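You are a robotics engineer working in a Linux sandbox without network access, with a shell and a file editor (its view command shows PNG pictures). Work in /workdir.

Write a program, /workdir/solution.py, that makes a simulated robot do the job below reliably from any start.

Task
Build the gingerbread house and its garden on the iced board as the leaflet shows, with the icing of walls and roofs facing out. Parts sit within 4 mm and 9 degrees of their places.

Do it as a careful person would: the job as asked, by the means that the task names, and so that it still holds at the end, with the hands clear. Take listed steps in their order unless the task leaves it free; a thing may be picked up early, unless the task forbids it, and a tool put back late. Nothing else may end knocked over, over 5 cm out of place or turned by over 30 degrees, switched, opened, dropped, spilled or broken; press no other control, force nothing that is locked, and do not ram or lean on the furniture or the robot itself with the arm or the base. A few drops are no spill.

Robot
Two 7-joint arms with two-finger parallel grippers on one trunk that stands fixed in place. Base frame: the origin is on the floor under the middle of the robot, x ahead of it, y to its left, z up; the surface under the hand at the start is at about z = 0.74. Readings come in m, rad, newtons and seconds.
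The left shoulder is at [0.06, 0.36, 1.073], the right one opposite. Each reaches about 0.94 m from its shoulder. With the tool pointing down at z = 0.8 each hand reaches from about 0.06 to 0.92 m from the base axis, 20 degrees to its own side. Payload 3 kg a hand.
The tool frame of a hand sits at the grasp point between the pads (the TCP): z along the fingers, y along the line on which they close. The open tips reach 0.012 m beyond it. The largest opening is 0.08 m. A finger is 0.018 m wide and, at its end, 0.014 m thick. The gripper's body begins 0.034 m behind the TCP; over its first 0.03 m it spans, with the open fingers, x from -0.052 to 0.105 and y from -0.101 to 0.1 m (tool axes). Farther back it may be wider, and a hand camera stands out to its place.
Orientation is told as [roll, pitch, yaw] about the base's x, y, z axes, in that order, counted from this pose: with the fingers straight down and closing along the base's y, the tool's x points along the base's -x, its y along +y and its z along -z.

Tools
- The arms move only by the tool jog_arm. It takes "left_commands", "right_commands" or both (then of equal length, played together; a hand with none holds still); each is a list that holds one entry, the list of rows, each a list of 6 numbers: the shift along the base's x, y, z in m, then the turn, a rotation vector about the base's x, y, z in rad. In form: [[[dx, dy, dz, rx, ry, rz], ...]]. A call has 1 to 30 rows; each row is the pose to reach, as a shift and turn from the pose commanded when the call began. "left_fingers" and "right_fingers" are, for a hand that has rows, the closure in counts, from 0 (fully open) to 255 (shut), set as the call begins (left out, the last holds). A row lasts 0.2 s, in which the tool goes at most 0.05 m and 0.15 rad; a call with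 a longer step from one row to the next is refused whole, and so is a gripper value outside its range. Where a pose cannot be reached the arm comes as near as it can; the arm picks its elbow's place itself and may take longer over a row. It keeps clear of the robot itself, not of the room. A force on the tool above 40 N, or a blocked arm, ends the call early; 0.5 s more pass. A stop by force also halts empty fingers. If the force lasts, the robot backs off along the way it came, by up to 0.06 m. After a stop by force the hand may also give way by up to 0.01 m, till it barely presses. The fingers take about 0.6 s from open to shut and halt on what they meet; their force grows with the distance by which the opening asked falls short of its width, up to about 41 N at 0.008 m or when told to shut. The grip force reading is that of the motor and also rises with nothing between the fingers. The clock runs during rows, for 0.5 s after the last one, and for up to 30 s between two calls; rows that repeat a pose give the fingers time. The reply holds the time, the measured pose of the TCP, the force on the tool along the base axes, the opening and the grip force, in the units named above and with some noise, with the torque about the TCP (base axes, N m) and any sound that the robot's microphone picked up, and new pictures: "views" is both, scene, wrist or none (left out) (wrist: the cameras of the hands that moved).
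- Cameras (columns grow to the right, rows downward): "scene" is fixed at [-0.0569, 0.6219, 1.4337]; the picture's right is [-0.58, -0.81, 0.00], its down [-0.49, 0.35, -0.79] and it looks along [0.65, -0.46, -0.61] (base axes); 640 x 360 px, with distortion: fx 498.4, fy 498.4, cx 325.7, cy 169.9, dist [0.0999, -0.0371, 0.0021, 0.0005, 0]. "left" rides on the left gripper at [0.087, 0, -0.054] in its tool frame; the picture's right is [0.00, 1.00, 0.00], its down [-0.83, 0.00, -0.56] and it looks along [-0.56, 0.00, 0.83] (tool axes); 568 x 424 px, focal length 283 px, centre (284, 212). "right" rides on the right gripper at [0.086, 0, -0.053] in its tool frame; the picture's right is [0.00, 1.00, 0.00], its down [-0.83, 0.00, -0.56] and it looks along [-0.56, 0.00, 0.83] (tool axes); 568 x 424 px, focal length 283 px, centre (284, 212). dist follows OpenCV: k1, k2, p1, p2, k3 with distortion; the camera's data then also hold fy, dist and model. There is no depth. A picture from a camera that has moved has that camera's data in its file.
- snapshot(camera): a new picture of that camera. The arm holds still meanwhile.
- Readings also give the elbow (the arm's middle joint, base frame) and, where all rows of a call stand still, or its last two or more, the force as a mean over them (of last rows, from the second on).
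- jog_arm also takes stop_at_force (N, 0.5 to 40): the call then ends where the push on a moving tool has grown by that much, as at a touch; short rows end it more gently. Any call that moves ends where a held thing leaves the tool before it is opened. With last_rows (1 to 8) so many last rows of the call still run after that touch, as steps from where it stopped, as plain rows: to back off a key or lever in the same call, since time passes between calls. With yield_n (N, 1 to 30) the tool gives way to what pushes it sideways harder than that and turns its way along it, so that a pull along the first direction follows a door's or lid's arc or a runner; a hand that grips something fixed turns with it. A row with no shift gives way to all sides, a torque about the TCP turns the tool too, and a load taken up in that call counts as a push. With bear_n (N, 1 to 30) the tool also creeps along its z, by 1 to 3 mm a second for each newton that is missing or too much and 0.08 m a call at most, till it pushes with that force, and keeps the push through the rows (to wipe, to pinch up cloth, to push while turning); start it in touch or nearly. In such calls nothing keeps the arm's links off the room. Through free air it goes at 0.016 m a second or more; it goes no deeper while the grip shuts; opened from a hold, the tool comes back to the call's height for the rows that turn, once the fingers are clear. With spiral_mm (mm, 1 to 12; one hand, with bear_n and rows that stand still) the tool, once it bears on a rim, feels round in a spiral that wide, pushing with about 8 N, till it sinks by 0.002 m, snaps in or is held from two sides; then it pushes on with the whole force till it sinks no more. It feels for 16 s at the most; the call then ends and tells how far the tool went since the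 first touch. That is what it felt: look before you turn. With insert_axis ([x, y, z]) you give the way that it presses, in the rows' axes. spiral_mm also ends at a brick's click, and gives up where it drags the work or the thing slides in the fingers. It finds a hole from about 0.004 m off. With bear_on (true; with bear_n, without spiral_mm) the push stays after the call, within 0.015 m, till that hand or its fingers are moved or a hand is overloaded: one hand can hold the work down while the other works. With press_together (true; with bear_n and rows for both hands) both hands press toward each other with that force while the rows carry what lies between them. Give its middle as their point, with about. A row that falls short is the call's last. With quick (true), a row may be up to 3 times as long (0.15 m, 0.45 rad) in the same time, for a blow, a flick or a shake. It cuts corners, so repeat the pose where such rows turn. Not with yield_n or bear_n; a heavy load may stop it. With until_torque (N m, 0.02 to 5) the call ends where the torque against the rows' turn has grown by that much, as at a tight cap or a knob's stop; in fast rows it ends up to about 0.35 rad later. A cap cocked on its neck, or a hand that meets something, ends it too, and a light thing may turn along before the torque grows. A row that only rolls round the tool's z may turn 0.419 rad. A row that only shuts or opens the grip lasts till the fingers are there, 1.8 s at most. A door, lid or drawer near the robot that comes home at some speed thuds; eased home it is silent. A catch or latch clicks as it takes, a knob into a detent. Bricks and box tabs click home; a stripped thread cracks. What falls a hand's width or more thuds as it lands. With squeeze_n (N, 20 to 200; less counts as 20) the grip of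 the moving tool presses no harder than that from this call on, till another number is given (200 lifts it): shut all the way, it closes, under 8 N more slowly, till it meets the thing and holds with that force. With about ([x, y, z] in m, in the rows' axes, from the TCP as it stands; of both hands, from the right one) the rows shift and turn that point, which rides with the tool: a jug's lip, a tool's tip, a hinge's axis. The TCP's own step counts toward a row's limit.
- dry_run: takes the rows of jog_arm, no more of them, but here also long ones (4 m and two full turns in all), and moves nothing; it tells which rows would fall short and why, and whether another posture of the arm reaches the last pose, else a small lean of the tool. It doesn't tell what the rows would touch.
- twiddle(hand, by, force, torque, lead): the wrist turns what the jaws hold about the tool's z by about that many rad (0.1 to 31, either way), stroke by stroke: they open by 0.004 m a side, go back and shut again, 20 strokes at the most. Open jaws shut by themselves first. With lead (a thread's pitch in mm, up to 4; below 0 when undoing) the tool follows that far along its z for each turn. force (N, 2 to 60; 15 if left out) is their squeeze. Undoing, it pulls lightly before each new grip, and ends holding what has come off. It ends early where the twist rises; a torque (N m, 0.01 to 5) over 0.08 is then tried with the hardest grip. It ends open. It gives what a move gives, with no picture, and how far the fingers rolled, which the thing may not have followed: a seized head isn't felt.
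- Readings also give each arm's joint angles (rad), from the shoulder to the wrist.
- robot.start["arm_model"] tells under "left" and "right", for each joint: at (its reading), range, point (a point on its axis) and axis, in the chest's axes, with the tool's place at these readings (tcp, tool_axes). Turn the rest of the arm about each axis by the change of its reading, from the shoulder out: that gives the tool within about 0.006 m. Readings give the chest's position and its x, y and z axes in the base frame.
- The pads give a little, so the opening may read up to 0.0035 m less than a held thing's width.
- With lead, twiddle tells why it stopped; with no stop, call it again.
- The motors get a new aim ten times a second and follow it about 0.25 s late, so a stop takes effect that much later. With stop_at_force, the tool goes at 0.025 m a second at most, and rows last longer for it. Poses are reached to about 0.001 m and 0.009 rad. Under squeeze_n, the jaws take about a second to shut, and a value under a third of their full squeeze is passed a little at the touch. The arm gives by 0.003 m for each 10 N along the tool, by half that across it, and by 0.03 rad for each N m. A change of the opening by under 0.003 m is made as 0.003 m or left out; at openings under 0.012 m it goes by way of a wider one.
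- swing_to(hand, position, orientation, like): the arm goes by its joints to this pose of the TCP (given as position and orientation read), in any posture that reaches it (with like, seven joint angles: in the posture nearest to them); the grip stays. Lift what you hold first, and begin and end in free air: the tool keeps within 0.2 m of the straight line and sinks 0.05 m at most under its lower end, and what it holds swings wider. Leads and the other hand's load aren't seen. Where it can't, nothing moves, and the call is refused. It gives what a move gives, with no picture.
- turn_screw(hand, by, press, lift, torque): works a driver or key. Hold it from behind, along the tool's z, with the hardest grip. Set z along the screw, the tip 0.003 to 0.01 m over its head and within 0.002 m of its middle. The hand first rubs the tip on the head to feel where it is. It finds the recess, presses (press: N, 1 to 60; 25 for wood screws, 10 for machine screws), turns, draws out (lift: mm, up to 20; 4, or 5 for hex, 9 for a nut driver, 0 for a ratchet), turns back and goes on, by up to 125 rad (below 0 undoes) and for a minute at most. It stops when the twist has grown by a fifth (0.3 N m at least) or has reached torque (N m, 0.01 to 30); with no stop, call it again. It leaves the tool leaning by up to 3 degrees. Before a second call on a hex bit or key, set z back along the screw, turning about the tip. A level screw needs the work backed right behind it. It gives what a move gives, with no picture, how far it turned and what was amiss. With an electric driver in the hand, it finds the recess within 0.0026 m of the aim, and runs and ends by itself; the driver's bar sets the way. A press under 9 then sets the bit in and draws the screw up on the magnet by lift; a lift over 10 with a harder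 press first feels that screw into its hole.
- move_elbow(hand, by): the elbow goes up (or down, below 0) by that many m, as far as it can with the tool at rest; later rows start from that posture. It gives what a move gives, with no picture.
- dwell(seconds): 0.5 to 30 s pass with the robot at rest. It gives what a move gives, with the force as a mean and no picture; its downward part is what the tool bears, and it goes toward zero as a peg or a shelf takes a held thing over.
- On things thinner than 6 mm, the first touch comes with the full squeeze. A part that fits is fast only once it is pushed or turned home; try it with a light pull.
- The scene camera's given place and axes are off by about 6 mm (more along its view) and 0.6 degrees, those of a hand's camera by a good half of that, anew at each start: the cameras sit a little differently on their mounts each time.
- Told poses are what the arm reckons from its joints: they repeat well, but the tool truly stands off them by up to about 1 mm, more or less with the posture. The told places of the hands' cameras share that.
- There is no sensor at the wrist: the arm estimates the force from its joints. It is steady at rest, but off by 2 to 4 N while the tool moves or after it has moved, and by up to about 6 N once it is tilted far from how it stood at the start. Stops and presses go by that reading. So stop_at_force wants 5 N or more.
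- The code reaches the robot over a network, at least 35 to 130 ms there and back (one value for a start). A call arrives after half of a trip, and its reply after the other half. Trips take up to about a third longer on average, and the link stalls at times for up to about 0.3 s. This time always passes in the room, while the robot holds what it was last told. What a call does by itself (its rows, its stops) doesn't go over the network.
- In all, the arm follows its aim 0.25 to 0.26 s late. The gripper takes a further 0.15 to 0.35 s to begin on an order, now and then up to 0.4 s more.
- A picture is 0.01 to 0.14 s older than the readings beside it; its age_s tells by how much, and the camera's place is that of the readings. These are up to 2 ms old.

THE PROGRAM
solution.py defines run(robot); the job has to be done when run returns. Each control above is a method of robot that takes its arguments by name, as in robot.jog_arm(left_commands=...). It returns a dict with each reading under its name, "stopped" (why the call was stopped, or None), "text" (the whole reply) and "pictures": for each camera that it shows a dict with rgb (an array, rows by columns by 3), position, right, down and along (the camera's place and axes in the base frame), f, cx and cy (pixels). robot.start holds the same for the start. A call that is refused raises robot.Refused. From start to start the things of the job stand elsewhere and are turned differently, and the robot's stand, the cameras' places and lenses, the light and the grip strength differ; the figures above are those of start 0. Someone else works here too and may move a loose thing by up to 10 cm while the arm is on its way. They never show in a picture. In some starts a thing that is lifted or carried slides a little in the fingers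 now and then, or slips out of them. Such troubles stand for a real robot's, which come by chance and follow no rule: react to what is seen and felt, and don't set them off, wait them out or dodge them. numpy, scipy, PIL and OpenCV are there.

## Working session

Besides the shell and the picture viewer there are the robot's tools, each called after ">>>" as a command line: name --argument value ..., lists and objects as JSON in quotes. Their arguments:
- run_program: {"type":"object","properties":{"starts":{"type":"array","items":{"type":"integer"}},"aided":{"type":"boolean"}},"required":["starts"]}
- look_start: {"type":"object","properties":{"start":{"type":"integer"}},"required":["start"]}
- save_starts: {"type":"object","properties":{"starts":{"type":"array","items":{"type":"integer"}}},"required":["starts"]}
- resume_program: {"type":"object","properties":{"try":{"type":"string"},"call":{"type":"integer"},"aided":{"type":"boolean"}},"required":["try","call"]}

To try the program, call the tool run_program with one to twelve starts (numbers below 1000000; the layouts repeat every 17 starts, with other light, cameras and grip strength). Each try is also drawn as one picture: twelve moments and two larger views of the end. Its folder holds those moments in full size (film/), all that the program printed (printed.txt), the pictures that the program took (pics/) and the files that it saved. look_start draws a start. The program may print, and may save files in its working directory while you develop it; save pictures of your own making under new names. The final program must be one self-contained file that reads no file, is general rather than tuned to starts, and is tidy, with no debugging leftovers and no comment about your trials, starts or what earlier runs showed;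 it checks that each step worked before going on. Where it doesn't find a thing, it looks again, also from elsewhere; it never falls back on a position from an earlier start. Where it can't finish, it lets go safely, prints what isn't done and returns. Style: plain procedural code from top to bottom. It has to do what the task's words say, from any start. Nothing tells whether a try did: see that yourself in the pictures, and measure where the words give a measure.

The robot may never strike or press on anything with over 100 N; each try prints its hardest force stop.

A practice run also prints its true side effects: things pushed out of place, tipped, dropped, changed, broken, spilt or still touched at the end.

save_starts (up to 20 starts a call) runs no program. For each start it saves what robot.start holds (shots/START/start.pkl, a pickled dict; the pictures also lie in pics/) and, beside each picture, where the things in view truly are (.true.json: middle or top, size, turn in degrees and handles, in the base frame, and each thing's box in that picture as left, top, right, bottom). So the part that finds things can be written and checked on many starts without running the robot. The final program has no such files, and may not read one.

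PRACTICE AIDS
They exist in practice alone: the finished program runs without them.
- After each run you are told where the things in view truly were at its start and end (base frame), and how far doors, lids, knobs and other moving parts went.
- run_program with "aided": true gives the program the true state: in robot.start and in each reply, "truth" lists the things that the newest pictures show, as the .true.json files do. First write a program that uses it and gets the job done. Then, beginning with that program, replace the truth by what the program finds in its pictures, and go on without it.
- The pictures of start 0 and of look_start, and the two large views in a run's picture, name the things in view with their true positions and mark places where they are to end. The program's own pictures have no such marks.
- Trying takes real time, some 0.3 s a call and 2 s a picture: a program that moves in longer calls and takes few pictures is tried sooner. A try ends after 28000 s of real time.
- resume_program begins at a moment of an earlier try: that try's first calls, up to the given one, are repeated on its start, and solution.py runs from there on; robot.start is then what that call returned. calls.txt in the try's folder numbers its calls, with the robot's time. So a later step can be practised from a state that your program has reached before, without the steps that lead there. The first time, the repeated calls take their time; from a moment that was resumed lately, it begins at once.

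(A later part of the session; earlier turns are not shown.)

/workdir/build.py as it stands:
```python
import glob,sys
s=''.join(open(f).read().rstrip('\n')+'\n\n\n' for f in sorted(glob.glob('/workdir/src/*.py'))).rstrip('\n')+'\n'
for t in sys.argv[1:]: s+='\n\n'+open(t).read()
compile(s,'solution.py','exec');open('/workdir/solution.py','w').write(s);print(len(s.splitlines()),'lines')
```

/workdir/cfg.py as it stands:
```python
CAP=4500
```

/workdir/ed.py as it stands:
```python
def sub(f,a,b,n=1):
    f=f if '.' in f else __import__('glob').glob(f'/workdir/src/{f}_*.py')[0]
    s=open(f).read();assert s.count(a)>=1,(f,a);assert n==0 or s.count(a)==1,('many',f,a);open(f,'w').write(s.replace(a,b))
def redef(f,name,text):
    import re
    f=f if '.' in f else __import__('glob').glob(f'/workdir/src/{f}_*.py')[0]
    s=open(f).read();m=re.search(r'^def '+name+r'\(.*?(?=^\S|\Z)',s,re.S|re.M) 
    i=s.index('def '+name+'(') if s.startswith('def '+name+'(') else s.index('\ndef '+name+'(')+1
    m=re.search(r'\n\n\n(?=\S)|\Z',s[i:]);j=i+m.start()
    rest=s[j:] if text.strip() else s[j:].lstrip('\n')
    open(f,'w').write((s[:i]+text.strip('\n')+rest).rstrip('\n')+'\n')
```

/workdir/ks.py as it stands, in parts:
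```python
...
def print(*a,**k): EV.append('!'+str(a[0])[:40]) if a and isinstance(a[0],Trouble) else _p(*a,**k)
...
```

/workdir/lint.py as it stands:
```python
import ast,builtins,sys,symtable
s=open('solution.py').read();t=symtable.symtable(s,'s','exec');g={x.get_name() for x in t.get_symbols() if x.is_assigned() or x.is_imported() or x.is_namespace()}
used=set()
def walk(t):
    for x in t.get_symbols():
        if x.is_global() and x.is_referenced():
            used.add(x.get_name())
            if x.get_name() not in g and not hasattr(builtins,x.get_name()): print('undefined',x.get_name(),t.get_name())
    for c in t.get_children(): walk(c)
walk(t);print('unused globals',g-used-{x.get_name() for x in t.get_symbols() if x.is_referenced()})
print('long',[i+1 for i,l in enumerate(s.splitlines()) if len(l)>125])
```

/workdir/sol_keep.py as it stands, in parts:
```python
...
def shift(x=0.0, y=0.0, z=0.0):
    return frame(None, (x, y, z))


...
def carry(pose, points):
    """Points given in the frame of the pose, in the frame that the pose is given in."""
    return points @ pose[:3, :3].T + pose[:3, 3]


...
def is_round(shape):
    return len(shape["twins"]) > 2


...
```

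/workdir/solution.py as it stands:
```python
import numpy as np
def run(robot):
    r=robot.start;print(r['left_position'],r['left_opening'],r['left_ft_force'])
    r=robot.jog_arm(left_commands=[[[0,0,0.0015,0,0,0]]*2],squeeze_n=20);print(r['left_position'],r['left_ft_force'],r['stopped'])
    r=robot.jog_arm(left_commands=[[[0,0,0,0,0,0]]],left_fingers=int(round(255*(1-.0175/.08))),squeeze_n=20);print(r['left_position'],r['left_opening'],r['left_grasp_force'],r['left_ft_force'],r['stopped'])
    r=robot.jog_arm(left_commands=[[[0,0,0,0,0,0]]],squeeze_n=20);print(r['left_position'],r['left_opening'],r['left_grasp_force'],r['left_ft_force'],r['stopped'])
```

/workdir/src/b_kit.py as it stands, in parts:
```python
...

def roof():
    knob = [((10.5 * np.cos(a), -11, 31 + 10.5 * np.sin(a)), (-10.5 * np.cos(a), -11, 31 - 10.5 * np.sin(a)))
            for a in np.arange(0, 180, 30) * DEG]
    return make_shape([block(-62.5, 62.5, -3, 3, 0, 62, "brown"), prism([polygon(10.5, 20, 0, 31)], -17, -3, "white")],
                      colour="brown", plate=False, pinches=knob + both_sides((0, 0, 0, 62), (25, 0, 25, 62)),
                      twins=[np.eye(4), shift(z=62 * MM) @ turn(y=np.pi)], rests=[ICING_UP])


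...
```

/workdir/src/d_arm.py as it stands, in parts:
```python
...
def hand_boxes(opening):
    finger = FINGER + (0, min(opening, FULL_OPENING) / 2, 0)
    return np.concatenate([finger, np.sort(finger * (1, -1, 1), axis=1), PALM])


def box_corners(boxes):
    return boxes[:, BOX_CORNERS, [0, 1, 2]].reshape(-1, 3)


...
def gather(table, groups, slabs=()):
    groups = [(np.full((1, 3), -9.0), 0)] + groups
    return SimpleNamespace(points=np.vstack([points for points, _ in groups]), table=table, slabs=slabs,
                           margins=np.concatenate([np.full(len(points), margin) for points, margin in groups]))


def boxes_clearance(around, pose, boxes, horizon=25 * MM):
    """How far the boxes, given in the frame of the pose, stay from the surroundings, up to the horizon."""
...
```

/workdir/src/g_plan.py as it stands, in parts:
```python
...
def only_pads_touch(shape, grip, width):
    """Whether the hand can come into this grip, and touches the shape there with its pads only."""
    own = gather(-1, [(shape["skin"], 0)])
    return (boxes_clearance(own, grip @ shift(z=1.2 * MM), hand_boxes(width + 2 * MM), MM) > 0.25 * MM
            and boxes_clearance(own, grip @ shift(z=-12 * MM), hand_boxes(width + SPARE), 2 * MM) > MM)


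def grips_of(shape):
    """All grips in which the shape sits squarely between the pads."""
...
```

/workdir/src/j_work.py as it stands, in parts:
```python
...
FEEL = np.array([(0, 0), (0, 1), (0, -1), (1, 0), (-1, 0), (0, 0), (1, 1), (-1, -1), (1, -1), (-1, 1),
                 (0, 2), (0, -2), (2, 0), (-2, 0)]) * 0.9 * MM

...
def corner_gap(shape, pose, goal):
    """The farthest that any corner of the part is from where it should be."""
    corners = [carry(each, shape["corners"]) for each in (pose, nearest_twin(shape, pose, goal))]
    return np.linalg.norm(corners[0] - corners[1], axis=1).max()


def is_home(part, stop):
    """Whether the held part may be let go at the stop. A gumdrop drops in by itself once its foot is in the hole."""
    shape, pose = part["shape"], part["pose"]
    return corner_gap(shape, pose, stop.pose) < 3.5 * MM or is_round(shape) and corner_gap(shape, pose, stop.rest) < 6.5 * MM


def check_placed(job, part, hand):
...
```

```bash
cd /workdir && cat > t63.py <<'EOF'
exec(open('/workdir/dev.py').read())
G=[g for g in grips_of(SHAPES['roof']) if g.width<.03]
import collections
c=collections.Counter((round(np.degrees(np.arccos(np.clip(g.grip[1,2],-1,1)))),round(g.grip[1,3]*1e3,1),round((-3-carry(g.grip,box_corners(hand_boxes(g.width)))[:,1].max()*1e3),1),round(g.cost,2)) for g in G)
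for k in sorted(c): print(k,c[k])
print(len(grips_of(SHAPES['roof'])))
EOF
python build.py >/dev/null; python t63.py; cat > e17.py <<'EOF'
from ed import *
sub('b','''def roof():
    knob = [((10.5 * np.cos(a), -11, 31 + 10.5 * np.sin(a)), (-10.5 * np.cos(a), -11, 31 - 10.5 * np.sin(a)))''','''def roof():
    """A roof is taken by the knob on its iced side, with the fingertips a little over the icing."""
    knob = [((10.5 * np.cos(a), -13, 31 + 10.5 * np.sin(a)), (-10.5 * np.cos(a), -13, 31 - 10.5 * np.sin(a)))''')
sub('b','''rests=[ICING_UP])''','''rests=[ICING_UP], icing=2 * MM)''')
sub('g','''    own = gather(-1, [(shape["skin"], 0)])
    return (boxes_clearance(own, grip @ shift(z=1.2 * MM), hand_boxes(width + 2 * MM), MM) > 0.25 * MM''','''    own, deeper = gather(-1, [(shape["skin"], 0)]), grip @ shift(z=1.2 * MM + shape.get("icing", 0))
    return (boxes_clearance(own, deeper, hand_boxes(width + 2 * MM), MM) > 0.25 * MM''')
redef('j','is_home','''def is_home(part, stop):
    """Whether the held part may be let go at the stop. What is halfway into its slot or hole drops in by itself."""
    shape, pose = part["shape"], part["pose"]
    leeway = 4.8 * MM if shape["plate"] and stop.rise == SLOT_DEPTH else 3.5 * MM
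    return corner_gap(shape, pose, stop.pose) < leeway or is_round(shape) and corner_gap(shape, pose, stop.rest) < 6.5 * MM
''')
sub('j','''(0, 2), (0, -2), (2, 0), (-2, 0)])''','''(0, 2), (0, -2), (2, 0), (-2, 0), (3.5, 0), (-3.5, 0)])''')
EOF
python e17.py && python build.py && python lint.py && echo after && python t63.py; python -c "print(8*0.001==8*1e-3, (8*0.001)-0==8*0.001)"; grep -n "^MM\|^TOUCH\|^SQUEEZE" src/*.py
```

```text
(0, np.float64(-16.0), np.float64(2.5), np.float64(0.83)) 24
(0, np.float64(-15.5), np.float64(2.0), np.float64(0.55)) 12
(15, np.float64(-17.1), np.float64(1.7), np.float64(0.83)) 24
(30, np.float64(-17.8), np.float64(-2.2), np.float64(0.83)) 8
(30, np.float64(-17.8), np.float64(1.2), np.float64(0.83)) 8
(45, np.float64(-18.1), np.float64(-30.2), np.float64(0.83)) 12
(45, np.float64(-18.1), np.float64(1.3), np.float64(0.83)) 12
(60, np.float64(-17.8), np.float64(-55.6), np.float64(0.83)) 12
(60, np.float64(-17.8), np.float64(-10.1), np.float64(0.83)) 6
(75, np.float64(-17.1), np.float64(-81.4), np.float64(0.83)) 2
(75, np.float64(-17.1), np.float64(-26.2), np.float64(0.83)) 2
(90, np.float64(-16.0), np.float64(-102.0), np.float64(0.83)) 2
(90, np.float64(-16.0), np.float64(-40.0), np.float64(0.83)) 2
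416
2835 lines
unused globals {'run'}
long []
after
(0, np.float64(-18.0), np.float64(4.5), np.float64(0.85)) 24
(0, np.float64(-17.5), np.float64(4.0), np.float64(0.56)) 12
(15, np.float64(-19.1), np.float64(3.7), np.float64(0.85)) 24
(30, np.float64(-19.8), np.float64(-0.2), np.float64(0.85)) 12
(30, np.float64(-19.8), np.float64(3.2), np.float64(0.85)) 12
(45, np.float64(-20.1), np.float64(-28.2), np.float64(0.85)) 12
(45, np.float64(-20.1), np.float64(3.3), np.float64(0.85)) 12
(60, np.float64(-19.8), np.float64(-53.6), np.float64(0.85)) 12
(60, np.float64(-19.8), np.float64(-8.1), np.float64(0.85)) 6
(75, np.float64(-19.1), np.float64(-79.4), np.float64(0.85)) 2
(75, np.float64(-19.1), np.float64(-24.2), np.float64(0.85)) 2
(90, np.float64(-18.0), np.float64(-100.0), np.float64(0.85)) 2
(90, np.float64(-18.0), np.float64(-38.0), np.float64(0.85)) 2
410
True True
src/a_geometry.py:20:MM = 0.001
src/d_arm.py:6:SQUEEZE = 20                      # newtons; gingerbread cracks in a harder grip
src/d_arm.py:7:TOUCH = 7                         # newtons at which a careful move stops
```

```bash
cd /workdir && sed -n '/STEP short fir foot/,/STEP short fir tip/p' runs/025_start131/log.txt | cut -c1-200 | head -90; grep -n -B8 -A6 "slid too far" runs/025_start127/log.txt | cut -c1-200
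```

```text
[421 738s] STEP short fir foot
[421 738s] PLAN short fir foot 2s r w6 p[11  0 33] z[-0.01  0.5  -0.87] c0.5 g8.0 s0.0 > r w6 p[11  0 33] z[-0.    0.5  -0.87] c0.6 g8.0 s0.0 GOAL
[429 758s]   watch 2s ('[438.8  68.1 892.7][118.7  37.6  73.4]', False)
[430 759s]   grip s0.82 c1.0 n214 stay/2 [ 0.4 -0.3  0. ][ 0.   0.  -0.1]  TRUE[-1.  -0.6  0.3] yaw-90.0 tilt0
[434 766s]   opening 0.006 w6.0 21.0 F [-0.3, -0.4, 1.0]
[441 774s]   held s0.83 n325 MOVED from 0.69/2 ch [ 0.4 -2.2  0.7][-1.3  0.1  0.1] goal [-0.2 -1.5 29. ][-1.3  0.2  0. ]  TRUE[-0.1 -0.7  0.5] yaw-90.0 tilt0
[445 779s]   held s0.84 n322 stay/2 ch [-0.2  0.1 -0. ][ 0.1 -0.1  0.1] goal [-0.2  0.5 11.3][ 0.4 -0.2  0.1]  TRUE[-0.9 -0.1  1.3] yaw-90.0 tilt2
[446 779s]   STOP right stopped in row 7 (right hand): the force on the tool changed by as muc F [0.4, -0.3, 0.8] at [0.71, -0.0179, 0.7929]
[449 783s]   held s0.84 n285 stay/2 ch [ 0.3  0.2 -0.1][ 0.  -0.1 -0. ] goal [ 0.9 -0.2  7.4][ 0.4 -0.2  0.1]  TRUE[-1.  -0.5  1.1] yaw-90.0 tilt2
[453 787s]   held s0.84 n306 stay/2 ch [ 0.1 -0.   0.2][ 0.1 -0.   0. ] goal [ 0.6  0.4 10.6][-0.  -0.2  0.1]  TRUE[-0.8 -0.2  1. ] yaw-90.0 tilt1
[454 787s]   STOP right stopped in row 5 (right hand): the force on the tool changed by as muc F [0.2, 1.3, 0.2] at [0.7097, -0.017, 0.7931]
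[457 791s]   held s0.80 n286 stay/2 ch [-0.2  0.   0. ][ 0.1 -0.   0.1] goal [0.7 0.3 8.4][ 0.1 -0.2  0.2]  TRUE[-0.8 -0.1  1.1] yaw-90.0 tilt2
[460 794s]   held s0.80 n302 stay/2 ch [ 0.  -0.1  0.1][0. 0. 0.] goal [ 0.9  0.5 12.9][ 0.1 -0.2  0.2]  TRUE[-1.  -0.2  0.6] yaw-90.0 tilt2
[463 796s]   held s0.83 n312 stay/2 ch [0.  0.1 0.1][ 0.1 -0.   0. ] goal [-1.2  0.3 11.3][ 0.2 -0.2  0.2]  TRUE[ 0.  -1.1  0.2] yaw-90.0 tilt2
[464 796s]   STOP right stopped in row 7 (right hand): the force on the tool changed by as muc F [-0.9, -0.5, -1.4] at [0.7095, -0.0177, 0.7923]
[467 801s]   held s0.81 n288 stay/2 ch [0.1 0.1 0.1][ 0.1 -0.  -0. ] goal [ 0.2 -0.1  7.1][ 0.5 -0.2  0.1]  TRUE[-0.3 -0.6  1.5] yaw-90.0 tilt2
[471 805s]   held s0.81 n299 stay/2 ch [-0.1 -0.  -0.1][ 0.1 -0.   0. ] goal [-1.2 -0.  12.4][ 0.6 -0.2  0.1]  TRUE[-0.9 -0.6  0.2] yaw-90.0 tilt2
[475 808s]   held s0.80 n300 stay/2 ch [ 0.1 -0.1  0.1][0.  0.1 0. ] goal [ 0.3 -1.2 10.5][ 0.1 -0.1  0.1]  TRUE[-0.4 -0.5  1. ] yaw-90.0 tilt2
[476 808s]   STOP right stopped in row 7 (right hand): the force on the tool changed by as muc F [-1.0, -2.5, -0.2] at [0.7096, -0.0178, 0.7922]
[479 813s]   held s0.80 n266 stay/2 ch [-0.2  0.1  0.2][ 0.1 -0.   0.1] goal [ 0.2 -0.3  7.4][0.3 0.4 0.3]  TRUE[-0.6 -0.4  1.2] yaw-90.0 tilt2
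[483 816s]   held s0.79 n285 stay/2 ch [0.2 0.1 0. ][0.1 0.  0. ] goal [ 0.2  0.2 11.1][-0.2  0.  -0.2]  TRUE[-0.4 -0.1  1.5] yaw-91.0 tilt2
[484 816s]   STOP right stopped in row 7 (right hand): the force on the tool changed by as muc F [-1.6, -0.2, 2.2] at [0.7096, -0.0168, 0.7919]
[487 821s]   held s0.84 n285 MOVED from 0.75/2 ch [0.  0.7 0.2][ 1.5 -0.   0. ] goal [0.6 1.5 6.9][ 1.6 -0.3 -0.2]  TRUE[-0.6 -0.7  1.7] yaw-90.0 tilt3
[492 826s]   held s0.86 n275 stay/2 ch [ 0.3 -0.1  0. ][0. 0. 0.] goal [-0.8  0.4 11.1][-0.3  0.2 -0.1]  TRUE[-0.6 -0.3  1.4] yaw-90.0 tilt1
[493 826s]   STOP right stopped in row 6 (right hand): the force on the tool changed by as muc F [-1.4, 0.1, -0.4] at [0.7096, -0.017, 0.7925]
[496 830s]   held s0.80 n265 stay/2 ch [-0.2  0.2  0.1][ 0.1 -0.1  0.1] goal [0.3 0.  7.5][-0.2  0.1 -0. ]  TRUE[-0.6  0.1  1. ] yaw-91.0 tilt1
[500 833s]   held s0.83 n274 stay/2 ch [-0.   0.3  0. ][0.1 0.  0. ] goal [ 0.2 -0.8 10.8][-0.1  0.1  0.5]  TRUE[-0.5 -0.1  1.7] yaw-90.0 tilt1
[503 837s]   held s0.85 n262 stay/2 ch [-0.2 -0.2 -0. ][-0. -0.  0.] goal [ 0.7 -0.9  1.1][-0.2  0.   0.5]  TRUE[-0.9  0.1  1.4] yaw-90.0 tilt1
[507 842s]   PLACED short fir foot s0.83 n365 MOVED from 0.72/2 [ 0.4 -0.   0.1][-0.  -0.1  0.3] TRUE[-0.6 -0.8  0.4] yaw-90.0 tilt0
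[507 842s] STEP tall fir tip
[507 842s] PLAN tall fir tip 2s l w37 p[ 0  0 64] z[-0.  0. -1.] c1.3 g8.0 s0.0 > l w37 p[ 0  0 64] z[-0.  0. -1.] c1.3 g8.0 s0.0 GOAL
[514 865s]   watch 2s ('[ 653.3   -9.9 1046.4][-113.2  -86.6  -50.2]', False)
[515 866s]   grip s0.72 c1.0 n233 stay/2 [-0.  -0.6  0.1][-0.2 -0.   0. ]  TRUE[-0.  -0.3  0.8] yaw-90.0 tilt0
[519 873s]   opening 0.0364 w37.0 5.7 F [-0.4, 0.7, 0.9]
[522 875s]   STOP left stopped in row 9 (left hand): the held thing left the tool; the comman F [0.6, -0.5, -0.3] at [0.706, 0.3656, 0.8904]
[522 878s] TROUBLE the tall fir tip slipped out of the left hand s0.72 n233
[553 931s]     search tall fir tip s0.80 [679.4 356.6 753. ][  34.1 -126.1  122.2]
[553 931s]   NEAR [0.71 0.37 0.76] 3s missing [] 0
[553 931s] STEP tall fir tip
[553 931s] PLAN tall fir tip 0s None
[553 931s]   try without ['red gumdrop'] False
[553 931s]   try without ['red gumdrop', 'yellow gumdrop'] False
[553 931s] PLAN tall fir tip 0s None
[553 931s] TURN tall fir tip 258s None
[553 931s] ROUGH tall fir tip 2s l w47 p[ 7 -9 10] z[-0.33  0.05 -0.94] c2.0 g4.1 s0.0
[559 971s]   grip s0.73 c1.0 n285 stay/5 [ 0.2  0.1 -0.1][0.  0.1 0.1]  TRUE[ 6.7 -1.9 -1.8] yaw16.0 tilt94
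[563 978s]   opening 0.0451 w46.7 4.8 F [-1.2, -1.4, 0.9]
[564 980s] SETDOWN left
[598 1050s]     search tall fir tip s0.81 [553.4 576.2 742.7][ -33.3  107.3 -107.3]
[598 1050s]   NEAR [0.58 0.54 0.76] 2s missing [] 0
[598 1050s] STEP tall fir tip
[598 1050s] PLAN tall fir tip 3s l w37 p[  0 -12  66] z[-0.4   0.58 -0.71] c4.8 g0.9 s0.0 > l w37 p[  0 -12  66] z[ 0.71  0.   -0.71] c5.3 g8.0 s0.0 REST
[606 1077s]   watch 1s ('[ 871.5 -153.1  922.9][ 98.7 -99.1 -43.8]', False)
[607 1078s]   grip s0.76 c1.0 n295 stay/2 [-0.1  0.   0.3][0.1 0.  0. ]  TRUE[ 7.3 -4.1  0.7] yaw35.0 tilt90
[611 1084s]   opening 0.036 w37.0 6.0 F [2.2, -3.9, 4.2]
[624 1118s]   watch 1s ('[ 850.4 -222.   992.3][  78.2 -136.1  -42.6]', False)
[626 1120s]   held s0.73 n539 MOVED from 0.63/5 ch [-1.3  1.2  0.3][ 0.9 -1.5  0.1] goal [-1.1  0.9 27.8][ 0.8 -1.6 -0.1]  TRUE[ 2.  -1.8  0.2] yaw90.0 tilt1
[630 1124s]   held s0.72 n532 stay/2 ch [ 0.2 -0.1 -0.1][-0. -0. -0.] goal [-0.  -0.2 11.4][-0.3 -0.1 -0.1]  TRUE[ 1.6 -0.9  0.5] yaw90.0 tilt1
[633 1128s]   held s0.74 n423 stay/2 ch [-0.2  0.1 -0.2][ 0.1  0.1 -0. ] goal [0.5 0.4 0.5][-0.2 -0.1 -0.1]  TRUE[ 1.1 -0.5  0.4] yaw90.0 tilt2
[637 1133s]   PLACED tall fir tip s0.34 n421 MOVED from 0.21/9 [ 3.2 -0.3  0. ][0.  0.  0.4] TRUE[13.4  0.2 -2.1] yaw90.0 tilt24
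[637 1133s] STEP tall fir tip
[637 1133s] PLAN tall fir tip 2s l w37 p[ 0 -1 63] z[ 0.5   0.   -0.87] c1.3 g8.0 s0.0 > l w37 p[ 0 -1 63] z[-0.   -0.5  -0.87] c2.5 g8.0 s1.0 GOAL
[647 1164s]   watch 1s ('[ 712.5  -13.8 1050. ][  -0.3 -164.4  -72.9]', False)
[648 1164s]   grip s0.51 c1.0 n166 MOVED from 0.02/7 [ 2.2  0.5 -0.7][ 0.9  1.5 -0.5]  TRUE[10.  -0.  -1.2] yaw90.0 tilt24
[655 1176s] TROUBLE the left hand did not get hold of the tall fir tip: the fingers shut to 28 mm s0.51 n166
[689 1251s]   REVIEW tall fir tip [-7.8  0.2  2.1][-0.8 22.3 -0. ] s0.71
[689 1251s]   NEAR [ 0.74 -0.16  0.76] 4s missing [] 0
[689 1251s] STEP tall fir tip
[689 1251s] PLAN tall fir tip 1s l w37 p[ 0  3 61] z[ 0.59 -0.   -0.81] c1.3 g8.0 s0.0 > l w37 p[ 0  3 61] z[-0.   -0.87 -0.5 ] c2.8 g8.0 s1.0 GOAL
[699 1279s]   watch 1s ('[ 712.5  -13.8 1050. ][  -0.3 -164.4  -72.9]', False)
[700 1280s]   grip s0.76 c1.0 n188 stay/2 [ 0.1 -0.4  0.1][-0.  0.  0.]  TRUE[-0.7 -1.   0.4] yaw90.0 tilt23
[704 1286s]   opening 0.0366 w37.0 8.8 F [1.6, 0.7, 2.5]
[717 1317s]   watch 1s ('[608.1  27.2 969.3][ 37.6 139.5  80.4]', False)
[719 1319s]   held s0.75 n386 MOVED from 0.52/2 ch [ 0.6 -1.5  1.1][-1.6 -1.3  0.1] goal [ 0.4 -1.3 99.9][-1.4 -1.2  0.1]  TRUE[0.2 0.2 0.1] yaw0.0 tilt1
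[723 1323s]   held s0.81 n357 MOVED from 0.72/4 ch [-0.4 -1.4  0.2][-1.8  0.8  0.8] goal [-0.4 -1.6 82.1][-1.9  0.8  0.9]  TRUE[ 0.5  0.2 -0.1] yaw0.0 tilt1
[728 1335s]   held s0.76 n242 stay/2 ch [-0.1 -0.  -0. ][0.1 0.1 0. ] goal [0.6 0.3 1. ][ 0.2 -0.   0.1]  TRUE[-0.3 -0.1 -0.1] yaw-1.0 tilt2
[732 1341s]   PLACED tall fir tip s0.72 n370 MOVED from 0.59/5 [0.9 0.7 2.1][-0.  -0.1  0.1] TRUE[-0.6 -0.6 -1.2] yaw-1.0 tilt1
[732 1341s] STEP short fir tip
133-[503 909s]   PLACED red gumdrop s0.91 n143 stay/1 [ 0.1 -0.3 -5. ][-0.  0.  0.] TRUE[ 0.9 -0.6  0.4] yaw-120.0 tilt0
134-[503 909s] STEP right red gumdrop
135-[503 909s] PLAN red gumdrop 1s r w17 p[ 0  7 20] z[-0.18 -0.64 -0.75] c1.6 g4.7 s0.0 > r w17 p[ 0  7 20] z[ 0.48 -0.15 -0.87] c3.5 g3.2 s0.5 GOAL
136-[512 935s]   watch 5s ('[ 685.3 -101.2  927.8][  57.5 -138.5  -61.6]', False)
137-[513 936s]   grip s0.40 c1.0 n79 MOVED from 0.14/7 [ 0.6 -1.1 -0.1][ 0.2 -0.1  0.6]  TRUE[110.9 520.4  18.1] yaw-120.0 tilt0
138-[517 942s]   opening 0.0161 w17.2 9.8 F [3.2, -1.3, -0.8]
139-[528 979s]   watch 5s ('[ 685.3 -101.2  927.8][  57.5 -138.5  -61.6]', False)
140-[530 980s]   held s0.45 n136 MOVED from 0.06/5 ch [ 7.1 -1.8 26.9][ -37.8 -117.    -0.2] goal [ 5.8 -1.8 49.6][ -37.8 -117.1   -0.1]  TRUE[  4.   58.6 -36.5] yaw-120.0 tilt0
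141:[530 980s] TROUBLE the red gumdrop has slid too far in the right hand s0.45 n136
142-[533 989s]   watch 5s ('[ 723.   -21.4 1039.1][  94.  -122.3  -38.6]', False)
143-[535 991s]   held s0.66 n114 stay/5 ch [ 0.   0.1 -0. ][ 0. -0. -0.] goal [10.2 -3.1 41.7][-28.3 -88.7  -0.1]  TRUE[  2.   59.5 -33.5] yaw-120.0 tilt0
144-[535 991s] STEP right red gumdrop
145-[535 991s] PLAN red gumdrop 9s r w17 p[-1 -2 18] z[-0.01  0.89 -0.45] c0.0 > r w17 p[-1 -2 18] z[-0.6  -0.32 -0.73] c1.5 g7.0 s1.3 REST
146-[542 1024s]   watch 3s ('[ 273.1 -221.6  832.7][116.3  54.3  81.3]', False)
147-[544 1026s]   held s0.66 n153 MOVED from 0.38/5 ch [-3.3 -2.   0.7][-5.6 10.1  0.2] goal [-3.1 -2.2 20.8][-5.7 10.  -0.1]  TRUE[ 71.5 300.1  -9.2] yaw-120.0 tilt0
```

```bash
cd /workdir && export OMP_NUM_THREADS=1 OPENBLAS_NUM_THREADS=1 && (NODROP=1 timeout 400 python ks.py 0 12 roof > o1.txt 2>&1 & timeout 400 python ks.py 100 112 roof > o2.txt 2>&1; wait; cut -c1-200 o1.txt o2.txt); python build.py cfg.py tail_log.py
```

```text
0 124 OK   right roof [-139 -249  -12] t0 l21>put(g8) 4s
1 36 OK   right roof [-130 -301  -12] t0 l21>put(g8) 3s
2 124 OK   left roof [-128  261  -12] t0 l21>put(g8) 2s
3 124 OK   left roof [-128  261  -12] t0 l21>put(g8) 2s
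4 126 OK   right roof [-122 -277  -12] t0 r21>put(g8) 2s
5 122 OK   right roof [ -70 -550  -12] t0 r21>put(g8) 2s
6 36 OK   right roof [-130 -301  -12] t0 l21>put(g8) 3s
7 134 OK   right roof [-110 -263  -12] t0 r21>put(g8) 2s
8 126 OK   left roof [-104  406  -12] t0 roof:l21>put(g8) 3s
9 36 OK   right roof [-130 -301  -12] t0 l21>put(g8) 3s
10 126 OK   right roof [-122 -277  -12] t0 r21>put(g8) 2s
11 9 OK   left roof [-103  251  -12] t0 l21>put(g8) 2s
100 126 OK   right roof [  -9 -116   10] t0 r21>put(g6) 2s
101 22 OK   right roof [ -38 -162    5] t14 l62>meet(g7) r21>put 3s
102 36 OK   left roof [ -1 141  20] t12 l21>put(g8) 3s
103 104 OK   left roof [-78 245 -12] t0 l62>meet(g5) r21>put 11s
104 126 OK   right roof [ -33 -114    6] t19 r61>rough(g2) setdown l62>meet(g3) r21>put 10s
105 14 OK   right roof [104 -52  41] t51 l62>meet(g8) r21>put 6s
106 104 OK   right roof [ -91 -272  -12] t0 l62>meet(g7) r21>put 4s
107 9 OK   right roof [ -33 -120   10] t0 r62>meet(g6) l21>put 8s
108 0 OK   right roof [  34 -163    8] t7 r21>put(g8) 2s
109 104 OK   right roof [  15 -124    6] t20 l61>rough(g1) setdown l62>meet(g5) r21>put 12s
110 104 OK   right roof [   3 -158    7] t14 r62>meet(g7) l21>put 4s
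111 36 OK   left roof [-96 277 -12] t0 l21>put(g8) 1s
2942 lines
```

>>> run_program --starts '[138,139,141,143,145,151]' --aided true

```text
start 138: the program ran to its end; ended at 1433 s after 789 calls; force stops 0; side effects: none; picture: runs/027_start138/film.png
truly, at the start (base frame, m): gingerbread side wall middle [0.68, 0.345, 0.781], turned -90.0 degrees; gingerbread side wall middle [0.68, -0.145, 0.781], turned -90.0 degrees; gingerbread door gable middle [0.755, 0.345, 0.796], turned -90.0 degrees; gingerbread window gable middle [0.755, -0.145, 0.796], turned -90.0 degrees; gingerbread roof middle [0.514, 0.424, 0.75], turned -45.0 degrees; gingerbread roof middle [0.49, -0.202, 0.75], turned -125.0 degrees; gingerbread ridge middle [0.61, 0.345, 0.763], turned -90.0 degrees; gingerbread chimney middle [0.901, 0.401, 0.76], turned -15.0 degrees; gingerbread door middle [0.54, -0.31, 0.769], turned -90.0 degrees; tall fir foot middle [0.68, 0.485, 0.788], turned -90.0 degrees; tall fir tip middle [0.755, 0.485, 0.79], turned -90.0 degrees; short fir foot middle [0.68, -0.285, 0.776], turned -90.0 degrees; short fir tip middle [0.755, -0.285, 0.777], turned -90.0 degrees; gingerbread fence middle [0.61, -0.12, 0.764], turned -90.0 degrees; gingerbread fence middle [0.61, -0.23, 0.764], turned -90.0 degrees; gumdrop middle [0.532, 0.554, 0.752], turned -95.0 degrees
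truly, at the end (base frame, m): gingerbread side wall middle [0.659, 0.133, 0.791], turned -180.0 degrees; gingerbread side wall middle [0.66, 0.067, 0.791], turned 0.0 degrees; gingerbread door gable middle [0.617, 0.1, 0.814], turned -90.0 degrees; gingerbread window gable middle [0.703, 0.101, 0.814], turned 90.0 degrees; gingerbread roof middle [0.658, 0.137, 0.848], turned -90.0 degrees; gingerbread roof middle [0.66, 0.064, 0.848], turned -90.0 degrees; gingerbread ridge middle [0.66, 0.1, 0.865], turned 0.0 degrees; gingerbread chimney middle [0.659, 0.099, 0.89], turned -90.0 degrees; gingerbread door middle [0.593, 0.105, 0.779], turned 35.0 degrees; tall fir foot middle [0.66, 0.208, 0.798], turned -90.0 degrees; tall fir tip middle [0.66, 0.208, 0.808], turned 0.0 degrees; short fir foot middle [0.66, -0.008, 0.786], turned -92.0 degrees; short fir tip middle [0.659, -0.007, 0.795], turned 178.0 degrees; gingerbread fence middle [0.53, 0.193, 0.774], turned -90.0 degrees; gingerbread fence middle [0.53, 0.008, 0.774], turned -90.0 degrees; gumdrop middle [0.562, 0.13, 0.766], turned 70.0 degrees
the red gumdrop has slid too far in the right hand
The house and its garden are built.
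789 calls 1689s real 226s cpu 618MB

start 139: the program ran to its end; ended at 1963 s after 1123 calls; force stops 0; side effects: none; picture: runs/027_start139/film.png
truly, at the start (base frame, m): gingerbread side wall middle [0.78, 0.245, 0.781], turned -90.0 degrees; gingerbread side wall middle [0.78, -0.245, 0.781], turned -90.0 degrees; gingerbread door gable middle [0.855, 0.245, 0.796], turned -90.0 degrees; gingerbread window gable middle [0.855, -0.245, 0.796], turned -90.0 degrees; gingerbread roof middle [0.579, 0.332, 0.75], turned 1.0 degrees; gingerbread roof middle [0.649, -0.55, 0.75], turned 121.0 degrees; gingerbread ridge middle [0.71, 0.245, 0.763], turned -90.0 degrees; gingerbread chimney middle [0.917, 0.288, 0.76], turned 94.0 degrees; gingerbread door middle [0.64, -0.41, 0.769], turned -90.0 degrees; tall fir foot middle [0.78, 0.385, 0.788], turned -90.0 degrees; tall fir tip middle [0.855, 0.385, 0.79], turned -90.0 degrees; short fir foot middle [0.78, -0.385, 0.776], turned -90.0 degrees; short fir tip middle [0.855, -0.385, 0.777], turned -90.0 degrees; gingerbread fence middle [0.71, -0.22, 0.764], turned -90.0 degrees; gingerbread fence middle [0.71, -0.33, 0.764], turned -90.0 degrees; gumdrop middle [0.687, 0.438, 0.752], turned 65.0 degrees
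truly, at the end (base frame, m): gingerbread side wall middle [0.76, 0.032, 0.791], turned -180.0 degrees; gingerbread side wall middle [0.76, -0.033, 0.791], turned 0.0 degrees; gingerbread door gable middle [0.717, 0.0, 0.814], turned -90.0 degrees; gingerbread window gable middle [0.804, 0.0, 0.814], turned 90.0 degrees; gingerbread roof middle [0.76, 0.036, 0.848], turned -90.0 degrees; gingerbread roof middle [0.76, -0.036, 0.848], turned -90.0 degrees; gingerbread ridge middle [0.761, 0.001, 0.865], turned 0.0 degrees; gingerbread chimney middle [0.76, 0.0, 0.89], turned 90.0 degrees; gingerbread door middle [0.694, 0.004, 0.779], turned 35.0 degrees; tall fir foot middle [0.759, 0.108, 0.798], turned -90.0 degrees; tall fir tip middle [0.759, 0.109, 0.808], turned 0.0 degrees; short fir foot middle [0.76, -0.108, 0.786], turned -90.0 degrees; short fir tip middle [0.76, -0.108, 0.795], turned 0.0 degrees; gingerbread fence middle [0.629, -0.093, 0.774], turned -90.0 degrees; gingerbread fence middle [0.631, 0.093, 0.774], turned -90.0 degrees; gumdrop middle [0.662, -0.03, 0.766], turned -119.0 degrees
the door is not seen well in the left hand
the door does not go in
the red gumdrop is not seen where it was
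the fence is not seen where it was
The house and its garden are built.
1123 calls 2249s real 255s cpu 451MB

start 141: the program ran to its end; ended at 1515 s after 883 calls; force stops 0; side effects: none; picture: runs/027_start141/film.png
truly, at the start (base frame, m): gingerbread side wall middle [0.68, 0.245, 0.781], turned -90.0 degrees; gingerbread side wall middle [0.68, -0.245, 0.781], turned -90.0 degrees; gingerbread door gable middle [0.755, 0.245, 0.796], turned -90.0 degrees; gingerbread window gable middle [0.755, -0.245, 0.796], turned -90.0 degrees; gingerbread roof middle [0.492, 0.261, 0.75], turned -33.0 degrees; gingerbread roof middle [0.481, -0.249, 0.75], turned 166.0 degrees; gingerbread ridge middle [0.61, 0.245, 0.763], turned -90.0 degrees; gingerbread chimney middle [0.835, 0.345, 0.76], turned 43.0 degrees; gingerbread door middle [0.54, -0.41, 0.769], turned -90.0 degrees; tall fir foot middle [0.68, 0.385, 0.788], turned -90.0 degrees; tall fir tip middle [0.755, 0.385, 0.79], turned -90.0 degrees; short fir foot middle [0.68, -0.385, 0.776], turned -90.0 degrees; short fir tip middle [0.755, -0.385, 0.777], turned -90.0 degrees; gingerbread fence middle [0.61, -0.22, 0.764], turned -90.0 degrees; gingerbread fence middle [0.61, -0.33, 0.764], turned -90.0 degrees; gumdrop middle [0.566, -0.346, 0.752], turned 173.0 degrees
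truly, at the end (base frame, m): gingerbread side wall middle [0.66, 0.033, 0.791], turned -180.0 degrees; gingerbread side wall middle [0.66, -0.033, 0.791], turned 0.0 degrees; gingerbread door gable middle [0.617, 0.001, 0.814], turned -90.0 degrees; gingerbread window gable middle [0.703, 0.001, 0.814], turned 90.0 degrees; gingerbread roof middle [0.659, 0.037, 0.848], turned -90.0 degrees; gingerbread roof middle [0.66, -0.035, 0.848], turned 90.0 degrees; gingerbread ridge middle [0.661, 0.0, 0.865], turned 0.0 degrees; gingerbread chimney middle [0.661, 0.0, 0.89], turned 90.0 degrees; gingerbread door middle [0.593, 0.005, 0.779], turned 35.0 degrees; tall fir foot middle [0.66, 0.109, 0.798], turned -90.0 degrees; tall fir tip middle [0.66, 0.109, 0.808], turned 0.0 degrees; short fir foot middle [0.659, -0.108, 0.786], turned -90.0 degrees; short fir tip middle [0.66, -0.108, 0.795], turned 0.0 degrees; gingerbread fence middle [0.53, 0.093, 0.774], turned -90.0 degrees; gingerbread fence middle [0.53, -0.093, 0.774], turned -90.0 degrees; gumdrop middle [0.562, -0.03, 0.766], turned 113.0 degrees
the roof is not seen where it was
the red gumdrop has slid too far in the left hand
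the red gumdrop has slid too far in the left hand
The house and its garden are built.
883 calls 1853s real 238s cpu 598MB

start 143: the program ran to its end; ended at 1374 s after 783 calls; force stops 0; side effects: none; picture: runs/027_start143/film.png
truly, at the start (base frame, m): gingerbread side wall middle [0.78, 0.345, 0.781], turned -90.0 degrees; gingerbread side wall middle [0.78, -0.145, 0.781], turned -90.0 degrees; gingerbread door gable middle [0.855, 0.345, 0.796], turned -90.0 degrees; gingerbread window gable middle [0.855, -0.145, 0.796], turned -90.0 degrees; gingerbread roof middle [0.617, 0.506, 0.75], turned 159.0 degrees; gingerbread roof middle [0.597, -0.177, 0.75], turned 124.0 degrees; gingerbread ridge middle [0.71, 0.345, 0.763], turned -90.0 degrees; gingerbread chimney middle [0.67, 0.283, 0.76], turned 76.0 degrees; gingerbread door middle [0.64, -0.31, 0.769], turned -90.0 degrees; tall fir foot middle [0.78, 0.485, 0.788], turned -90.0 degrees; tall fir tip middle [0.855, 0.485, 0.79], turned -90.0 degrees; short fir foot middle [0.78, -0.285, 0.776], turned -90.0 degrees; short fir tip middle [0.855, -0.285, 0.777], turned -90.0 degrees; gingerbread fence middle [0.71, -0.12, 0.764], turned -90.0 degrees; gingerbread fence middle [0.71, -0.23, 0.764], turned -90.0 degrees; gumdrop middle [0.595, 0.311, 0.752], turned 82.0 degrees
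truly, at the end (base frame, m): gingerbread side wall middle [0.76, 0.133, 0.791], turned 180.0 degrees; gingerbread side wall middle [0.76, 0.067, 0.791], turned 0.0 degrees; gingerbread door gable middle [0.717, 0.101, 0.814], turned -90.0 degrees; gingerbread window gable middle [0.804, 0.101, 0.814], turned 90.0 degrees; gingerbread roof middle [0.76, 0.065, 0.848], turned -90.0 degrees; gingerbread roof middle [0.761, 0.137, 0.848], turned -90.0 degrees; gingerbread ridge middle [0.761, 0.101, 0.865], turned 0.0 degrees; gingerbread chimney middle [0.761, 0.101, 0.89], turned -90.0 degrees; gingerbread door middle [0.693, 0.104, 0.779], turned 35.0 degrees; tall fir foot middle [0.76, 0.208, 0.798], turned -90.0 degrees; tall fir tip middle [0.76, 0.208, 0.808], turned -1.0 degrees; short fir foot middle [0.76, -0.008, 0.786], turned -90.0 degrees; short fir tip middle [0.76, -0.008, 0.795], turned 0.0 degrees; gingerbread fence middle [0.63, 0.193, 0.774], turned -90.0 degrees; gingerbread fence middle [0.631, 0.007, 0.774], turned -90.0 degrees; gumdrop middle [0.662, 0.13, 0.766], turned 4.0 degrees
the yellow gumdrop has slid too far in the right hand
The house and its garden are built.
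783 calls 1663s real 220s cpu 626MB

start 145: the program ran to its end; ended at 1474 s after 802 calls; force stops 0; side effects: gb chimney broken; picture: runs/027_start145/film.png
truly, at the start (base frame, m): gingerbread side wall middle [0.78, 0.445, 0.781], turned -90.0 degrees; gingerbread side wall middle [0.78, -0.045, 0.781], turned -90.0 degrees; gingerbread door gable middle [0.855, 0.445, 0.796], turned -90.0 degrees; gingerbread window gable middle [0.855, -0.045, 0.796], turned -90.0 degrees; gingerbread roof middle [0.616, 0.45, 0.75], turned 138.0 degrees; gingerbread roof middle [0.605, -0.059, 0.75], turned -53.0 degrees; gingerbread ridge middle [0.71, 0.445, 0.763], turned -90.0 degrees; gingerbread chimney middle [0.612, 0.594, 0.76], turned 60.0 degrees; gingerbread door middle [0.64, -0.21, 0.769], turned -90.0 degrees; tall fir foot middle [0.78, 0.585, 0.788], turned -90.0 degrees; tall fir tip middle [0.855, 0.585, 0.79], turned -90.0 degrees; short fir foot middle [0.78, -0.185, 0.776], turned -90.0 degrees; short fir tip middle [0.855, -0.185, 0.777], turned -90.0 degrees; gingerbread fence middle [0.71, -0.02, 0.764], turned -90.0 degrees; gingerbread fence middle [0.71, -0.13, 0.764], turned -90.0 degrees; gumdrop middle [0.632, 0.671, 0.752], turned -58.0 degrees
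truly, at the end (base frame, m): gingerbread side wall middle [0.759, 0.232, 0.791], turned -180.0 degrees; gingerbread side wall middle [0.759, 0.166, 0.791], turned 0.0 degrees; gingerbread door gable middle [0.716, 0.199, 0.814], turned -90.0 degrees; gingerbread window gable middle [0.802, 0.199, 0.814], turned 90.0 degrees; gingerbread roof middle [0.759, 0.235, 0.848], turned -90.0 degrees; gingerbread roof middle [0.76, 0.163, 0.848], turned 90.0 degrees; gingerbread ridge middle [0.76, 0.2, 0.865], turned 0.0 degrees; gingerbread chimney middle [0.759, 0.2, 0.89], turned -89.0 degrees; gingerbread door middle [0.693, 0.205, 0.779], turned 35.0 degrees; tall fir foot middle [0.761, 0.308, 0.798], turned -90.0 degrees; tall fir tip middle [0.76, 0.308, 0.808], turned 180.0 degrees; short fir foot middle [0.76, 0.091, 0.786], turned -91.0 degrees; short fir tip middle [0.761, 0.091, 0.795], turned 0.0 degrees; gingerbread fence middle [0.63, 0.293, 0.774], turned -90.0 degrees; gingerbread fence middle [0.63, 0.107, 0.774], turned -90.0 degrees; gumdrop middle [0.662, 0.17, 0.766], turned -173.0 degrees
The house and its garden are built.
802 calls 1799s real 211s cpu 430MB

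start 151: the program ran to its end; ended at 1466 s after 801 calls; force stops 0; side effects: none; picture: runs/027_start151/film.png
truly, at the start (base frame, m): gingerbread side wall middle [0.78, 0.345, 0.781], turned -90.0 degrees; gingerbread side wall middle [0.78, -0.145, 0.781], turned -90.0 degrees; gingerbread door gable middle [0.855, 0.345, 0.796], turned -90.0 degrees; gingerbread window gable middle [0.855, -0.145, 0.796], turned -90.0 degrees; gingerbread roof middle [0.607, 0.377, 0.75], turned -121.0 degrees; gingerbread roof middle [0.609, -0.163, 0.75], turned 16.0 degrees; gingerbread ridge middle [0.71, 0.345, 0.763], turned -90.0 degrees; gingerbread chimney middle [0.885, 0.222, 0.76], turned 87.0 degrees; gingerbread door middle [0.64, -0.31, 0.769], turned -90.0 degrees; tall fir foot middle [0.78, 0.485, 0.788], turned -90.0 degrees; tall fir tip middle [0.855, 0.485, 0.79], turned -90.0 degrees; short fir foot middle [0.78, -0.285, 0.776], turned -90.0 degrees; short fir tip middle [0.855, -0.285, 0.777], turned -90.0 degrees; gingerbread fence middle [0.71, -0.12, 0.764], turned -90.0 degrees; gingerbread fence middle [0.71, -0.23, 0.764], turned -90.0 degrees; gumdrop middle [0.74, 0.402, 0.752], turned -60.0 degrees
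truly, at the end (base frame, m): gingerbread side wall middle [0.76, 0.133, 0.791], turned 180.0 degrees; gingerbread side wall middle [0.76, 0.067, 0.791], turned 0.0 degrees; gingerbread door gable middle [0.717, 0.101, 0.814], turned -90.0 degrees; gingerbread window gable middle [0.804, 0.1, 0.814], turned 90.0 degrees; gingerbread roof middle [0.76, 0.137, 0.848], turned 90.0 degrees; gingerbread roof middle [0.761, 0.065, 0.848], turned -90.0 degrees; gingerbread ridge middle [0.76, 0.101, 0.865], turned 0.0 degrees; gingerbread chimney middle [0.76, 0.1, 0.89], turned 90.0 degrees; gingerbread door middle [0.693, 0.105, 0.779], turned 35.0 degrees; tall fir foot middle [0.76, 0.208, 0.798], turned -90.0 degrees; tall fir tip middle [0.76, 0.208, 0.808], turned 0.0 degrees; short fir foot middle [0.76, -0.008, 0.786], turned -90.0 degrees; short fir tip middle [0.759, -0.008, 0.795], turned -1.0 degrees; gingerbread fence middle [0.63, 0.192, 0.774], turned -90.0 degrees; gingerbread fence middle [0.63, 0.007, 0.774], turned -90.0 degrees; gumdrop middle [0.662, 0.129, 0.766], turned -85.0 degrees
the right hand did not get hold of the short fir tip: out of reach
the right hand did not get hold of the short fir tip: the fingers shut to 22 mm
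The house and its garden are built.
801 calls 1687s real 204s cpu 410MB
```

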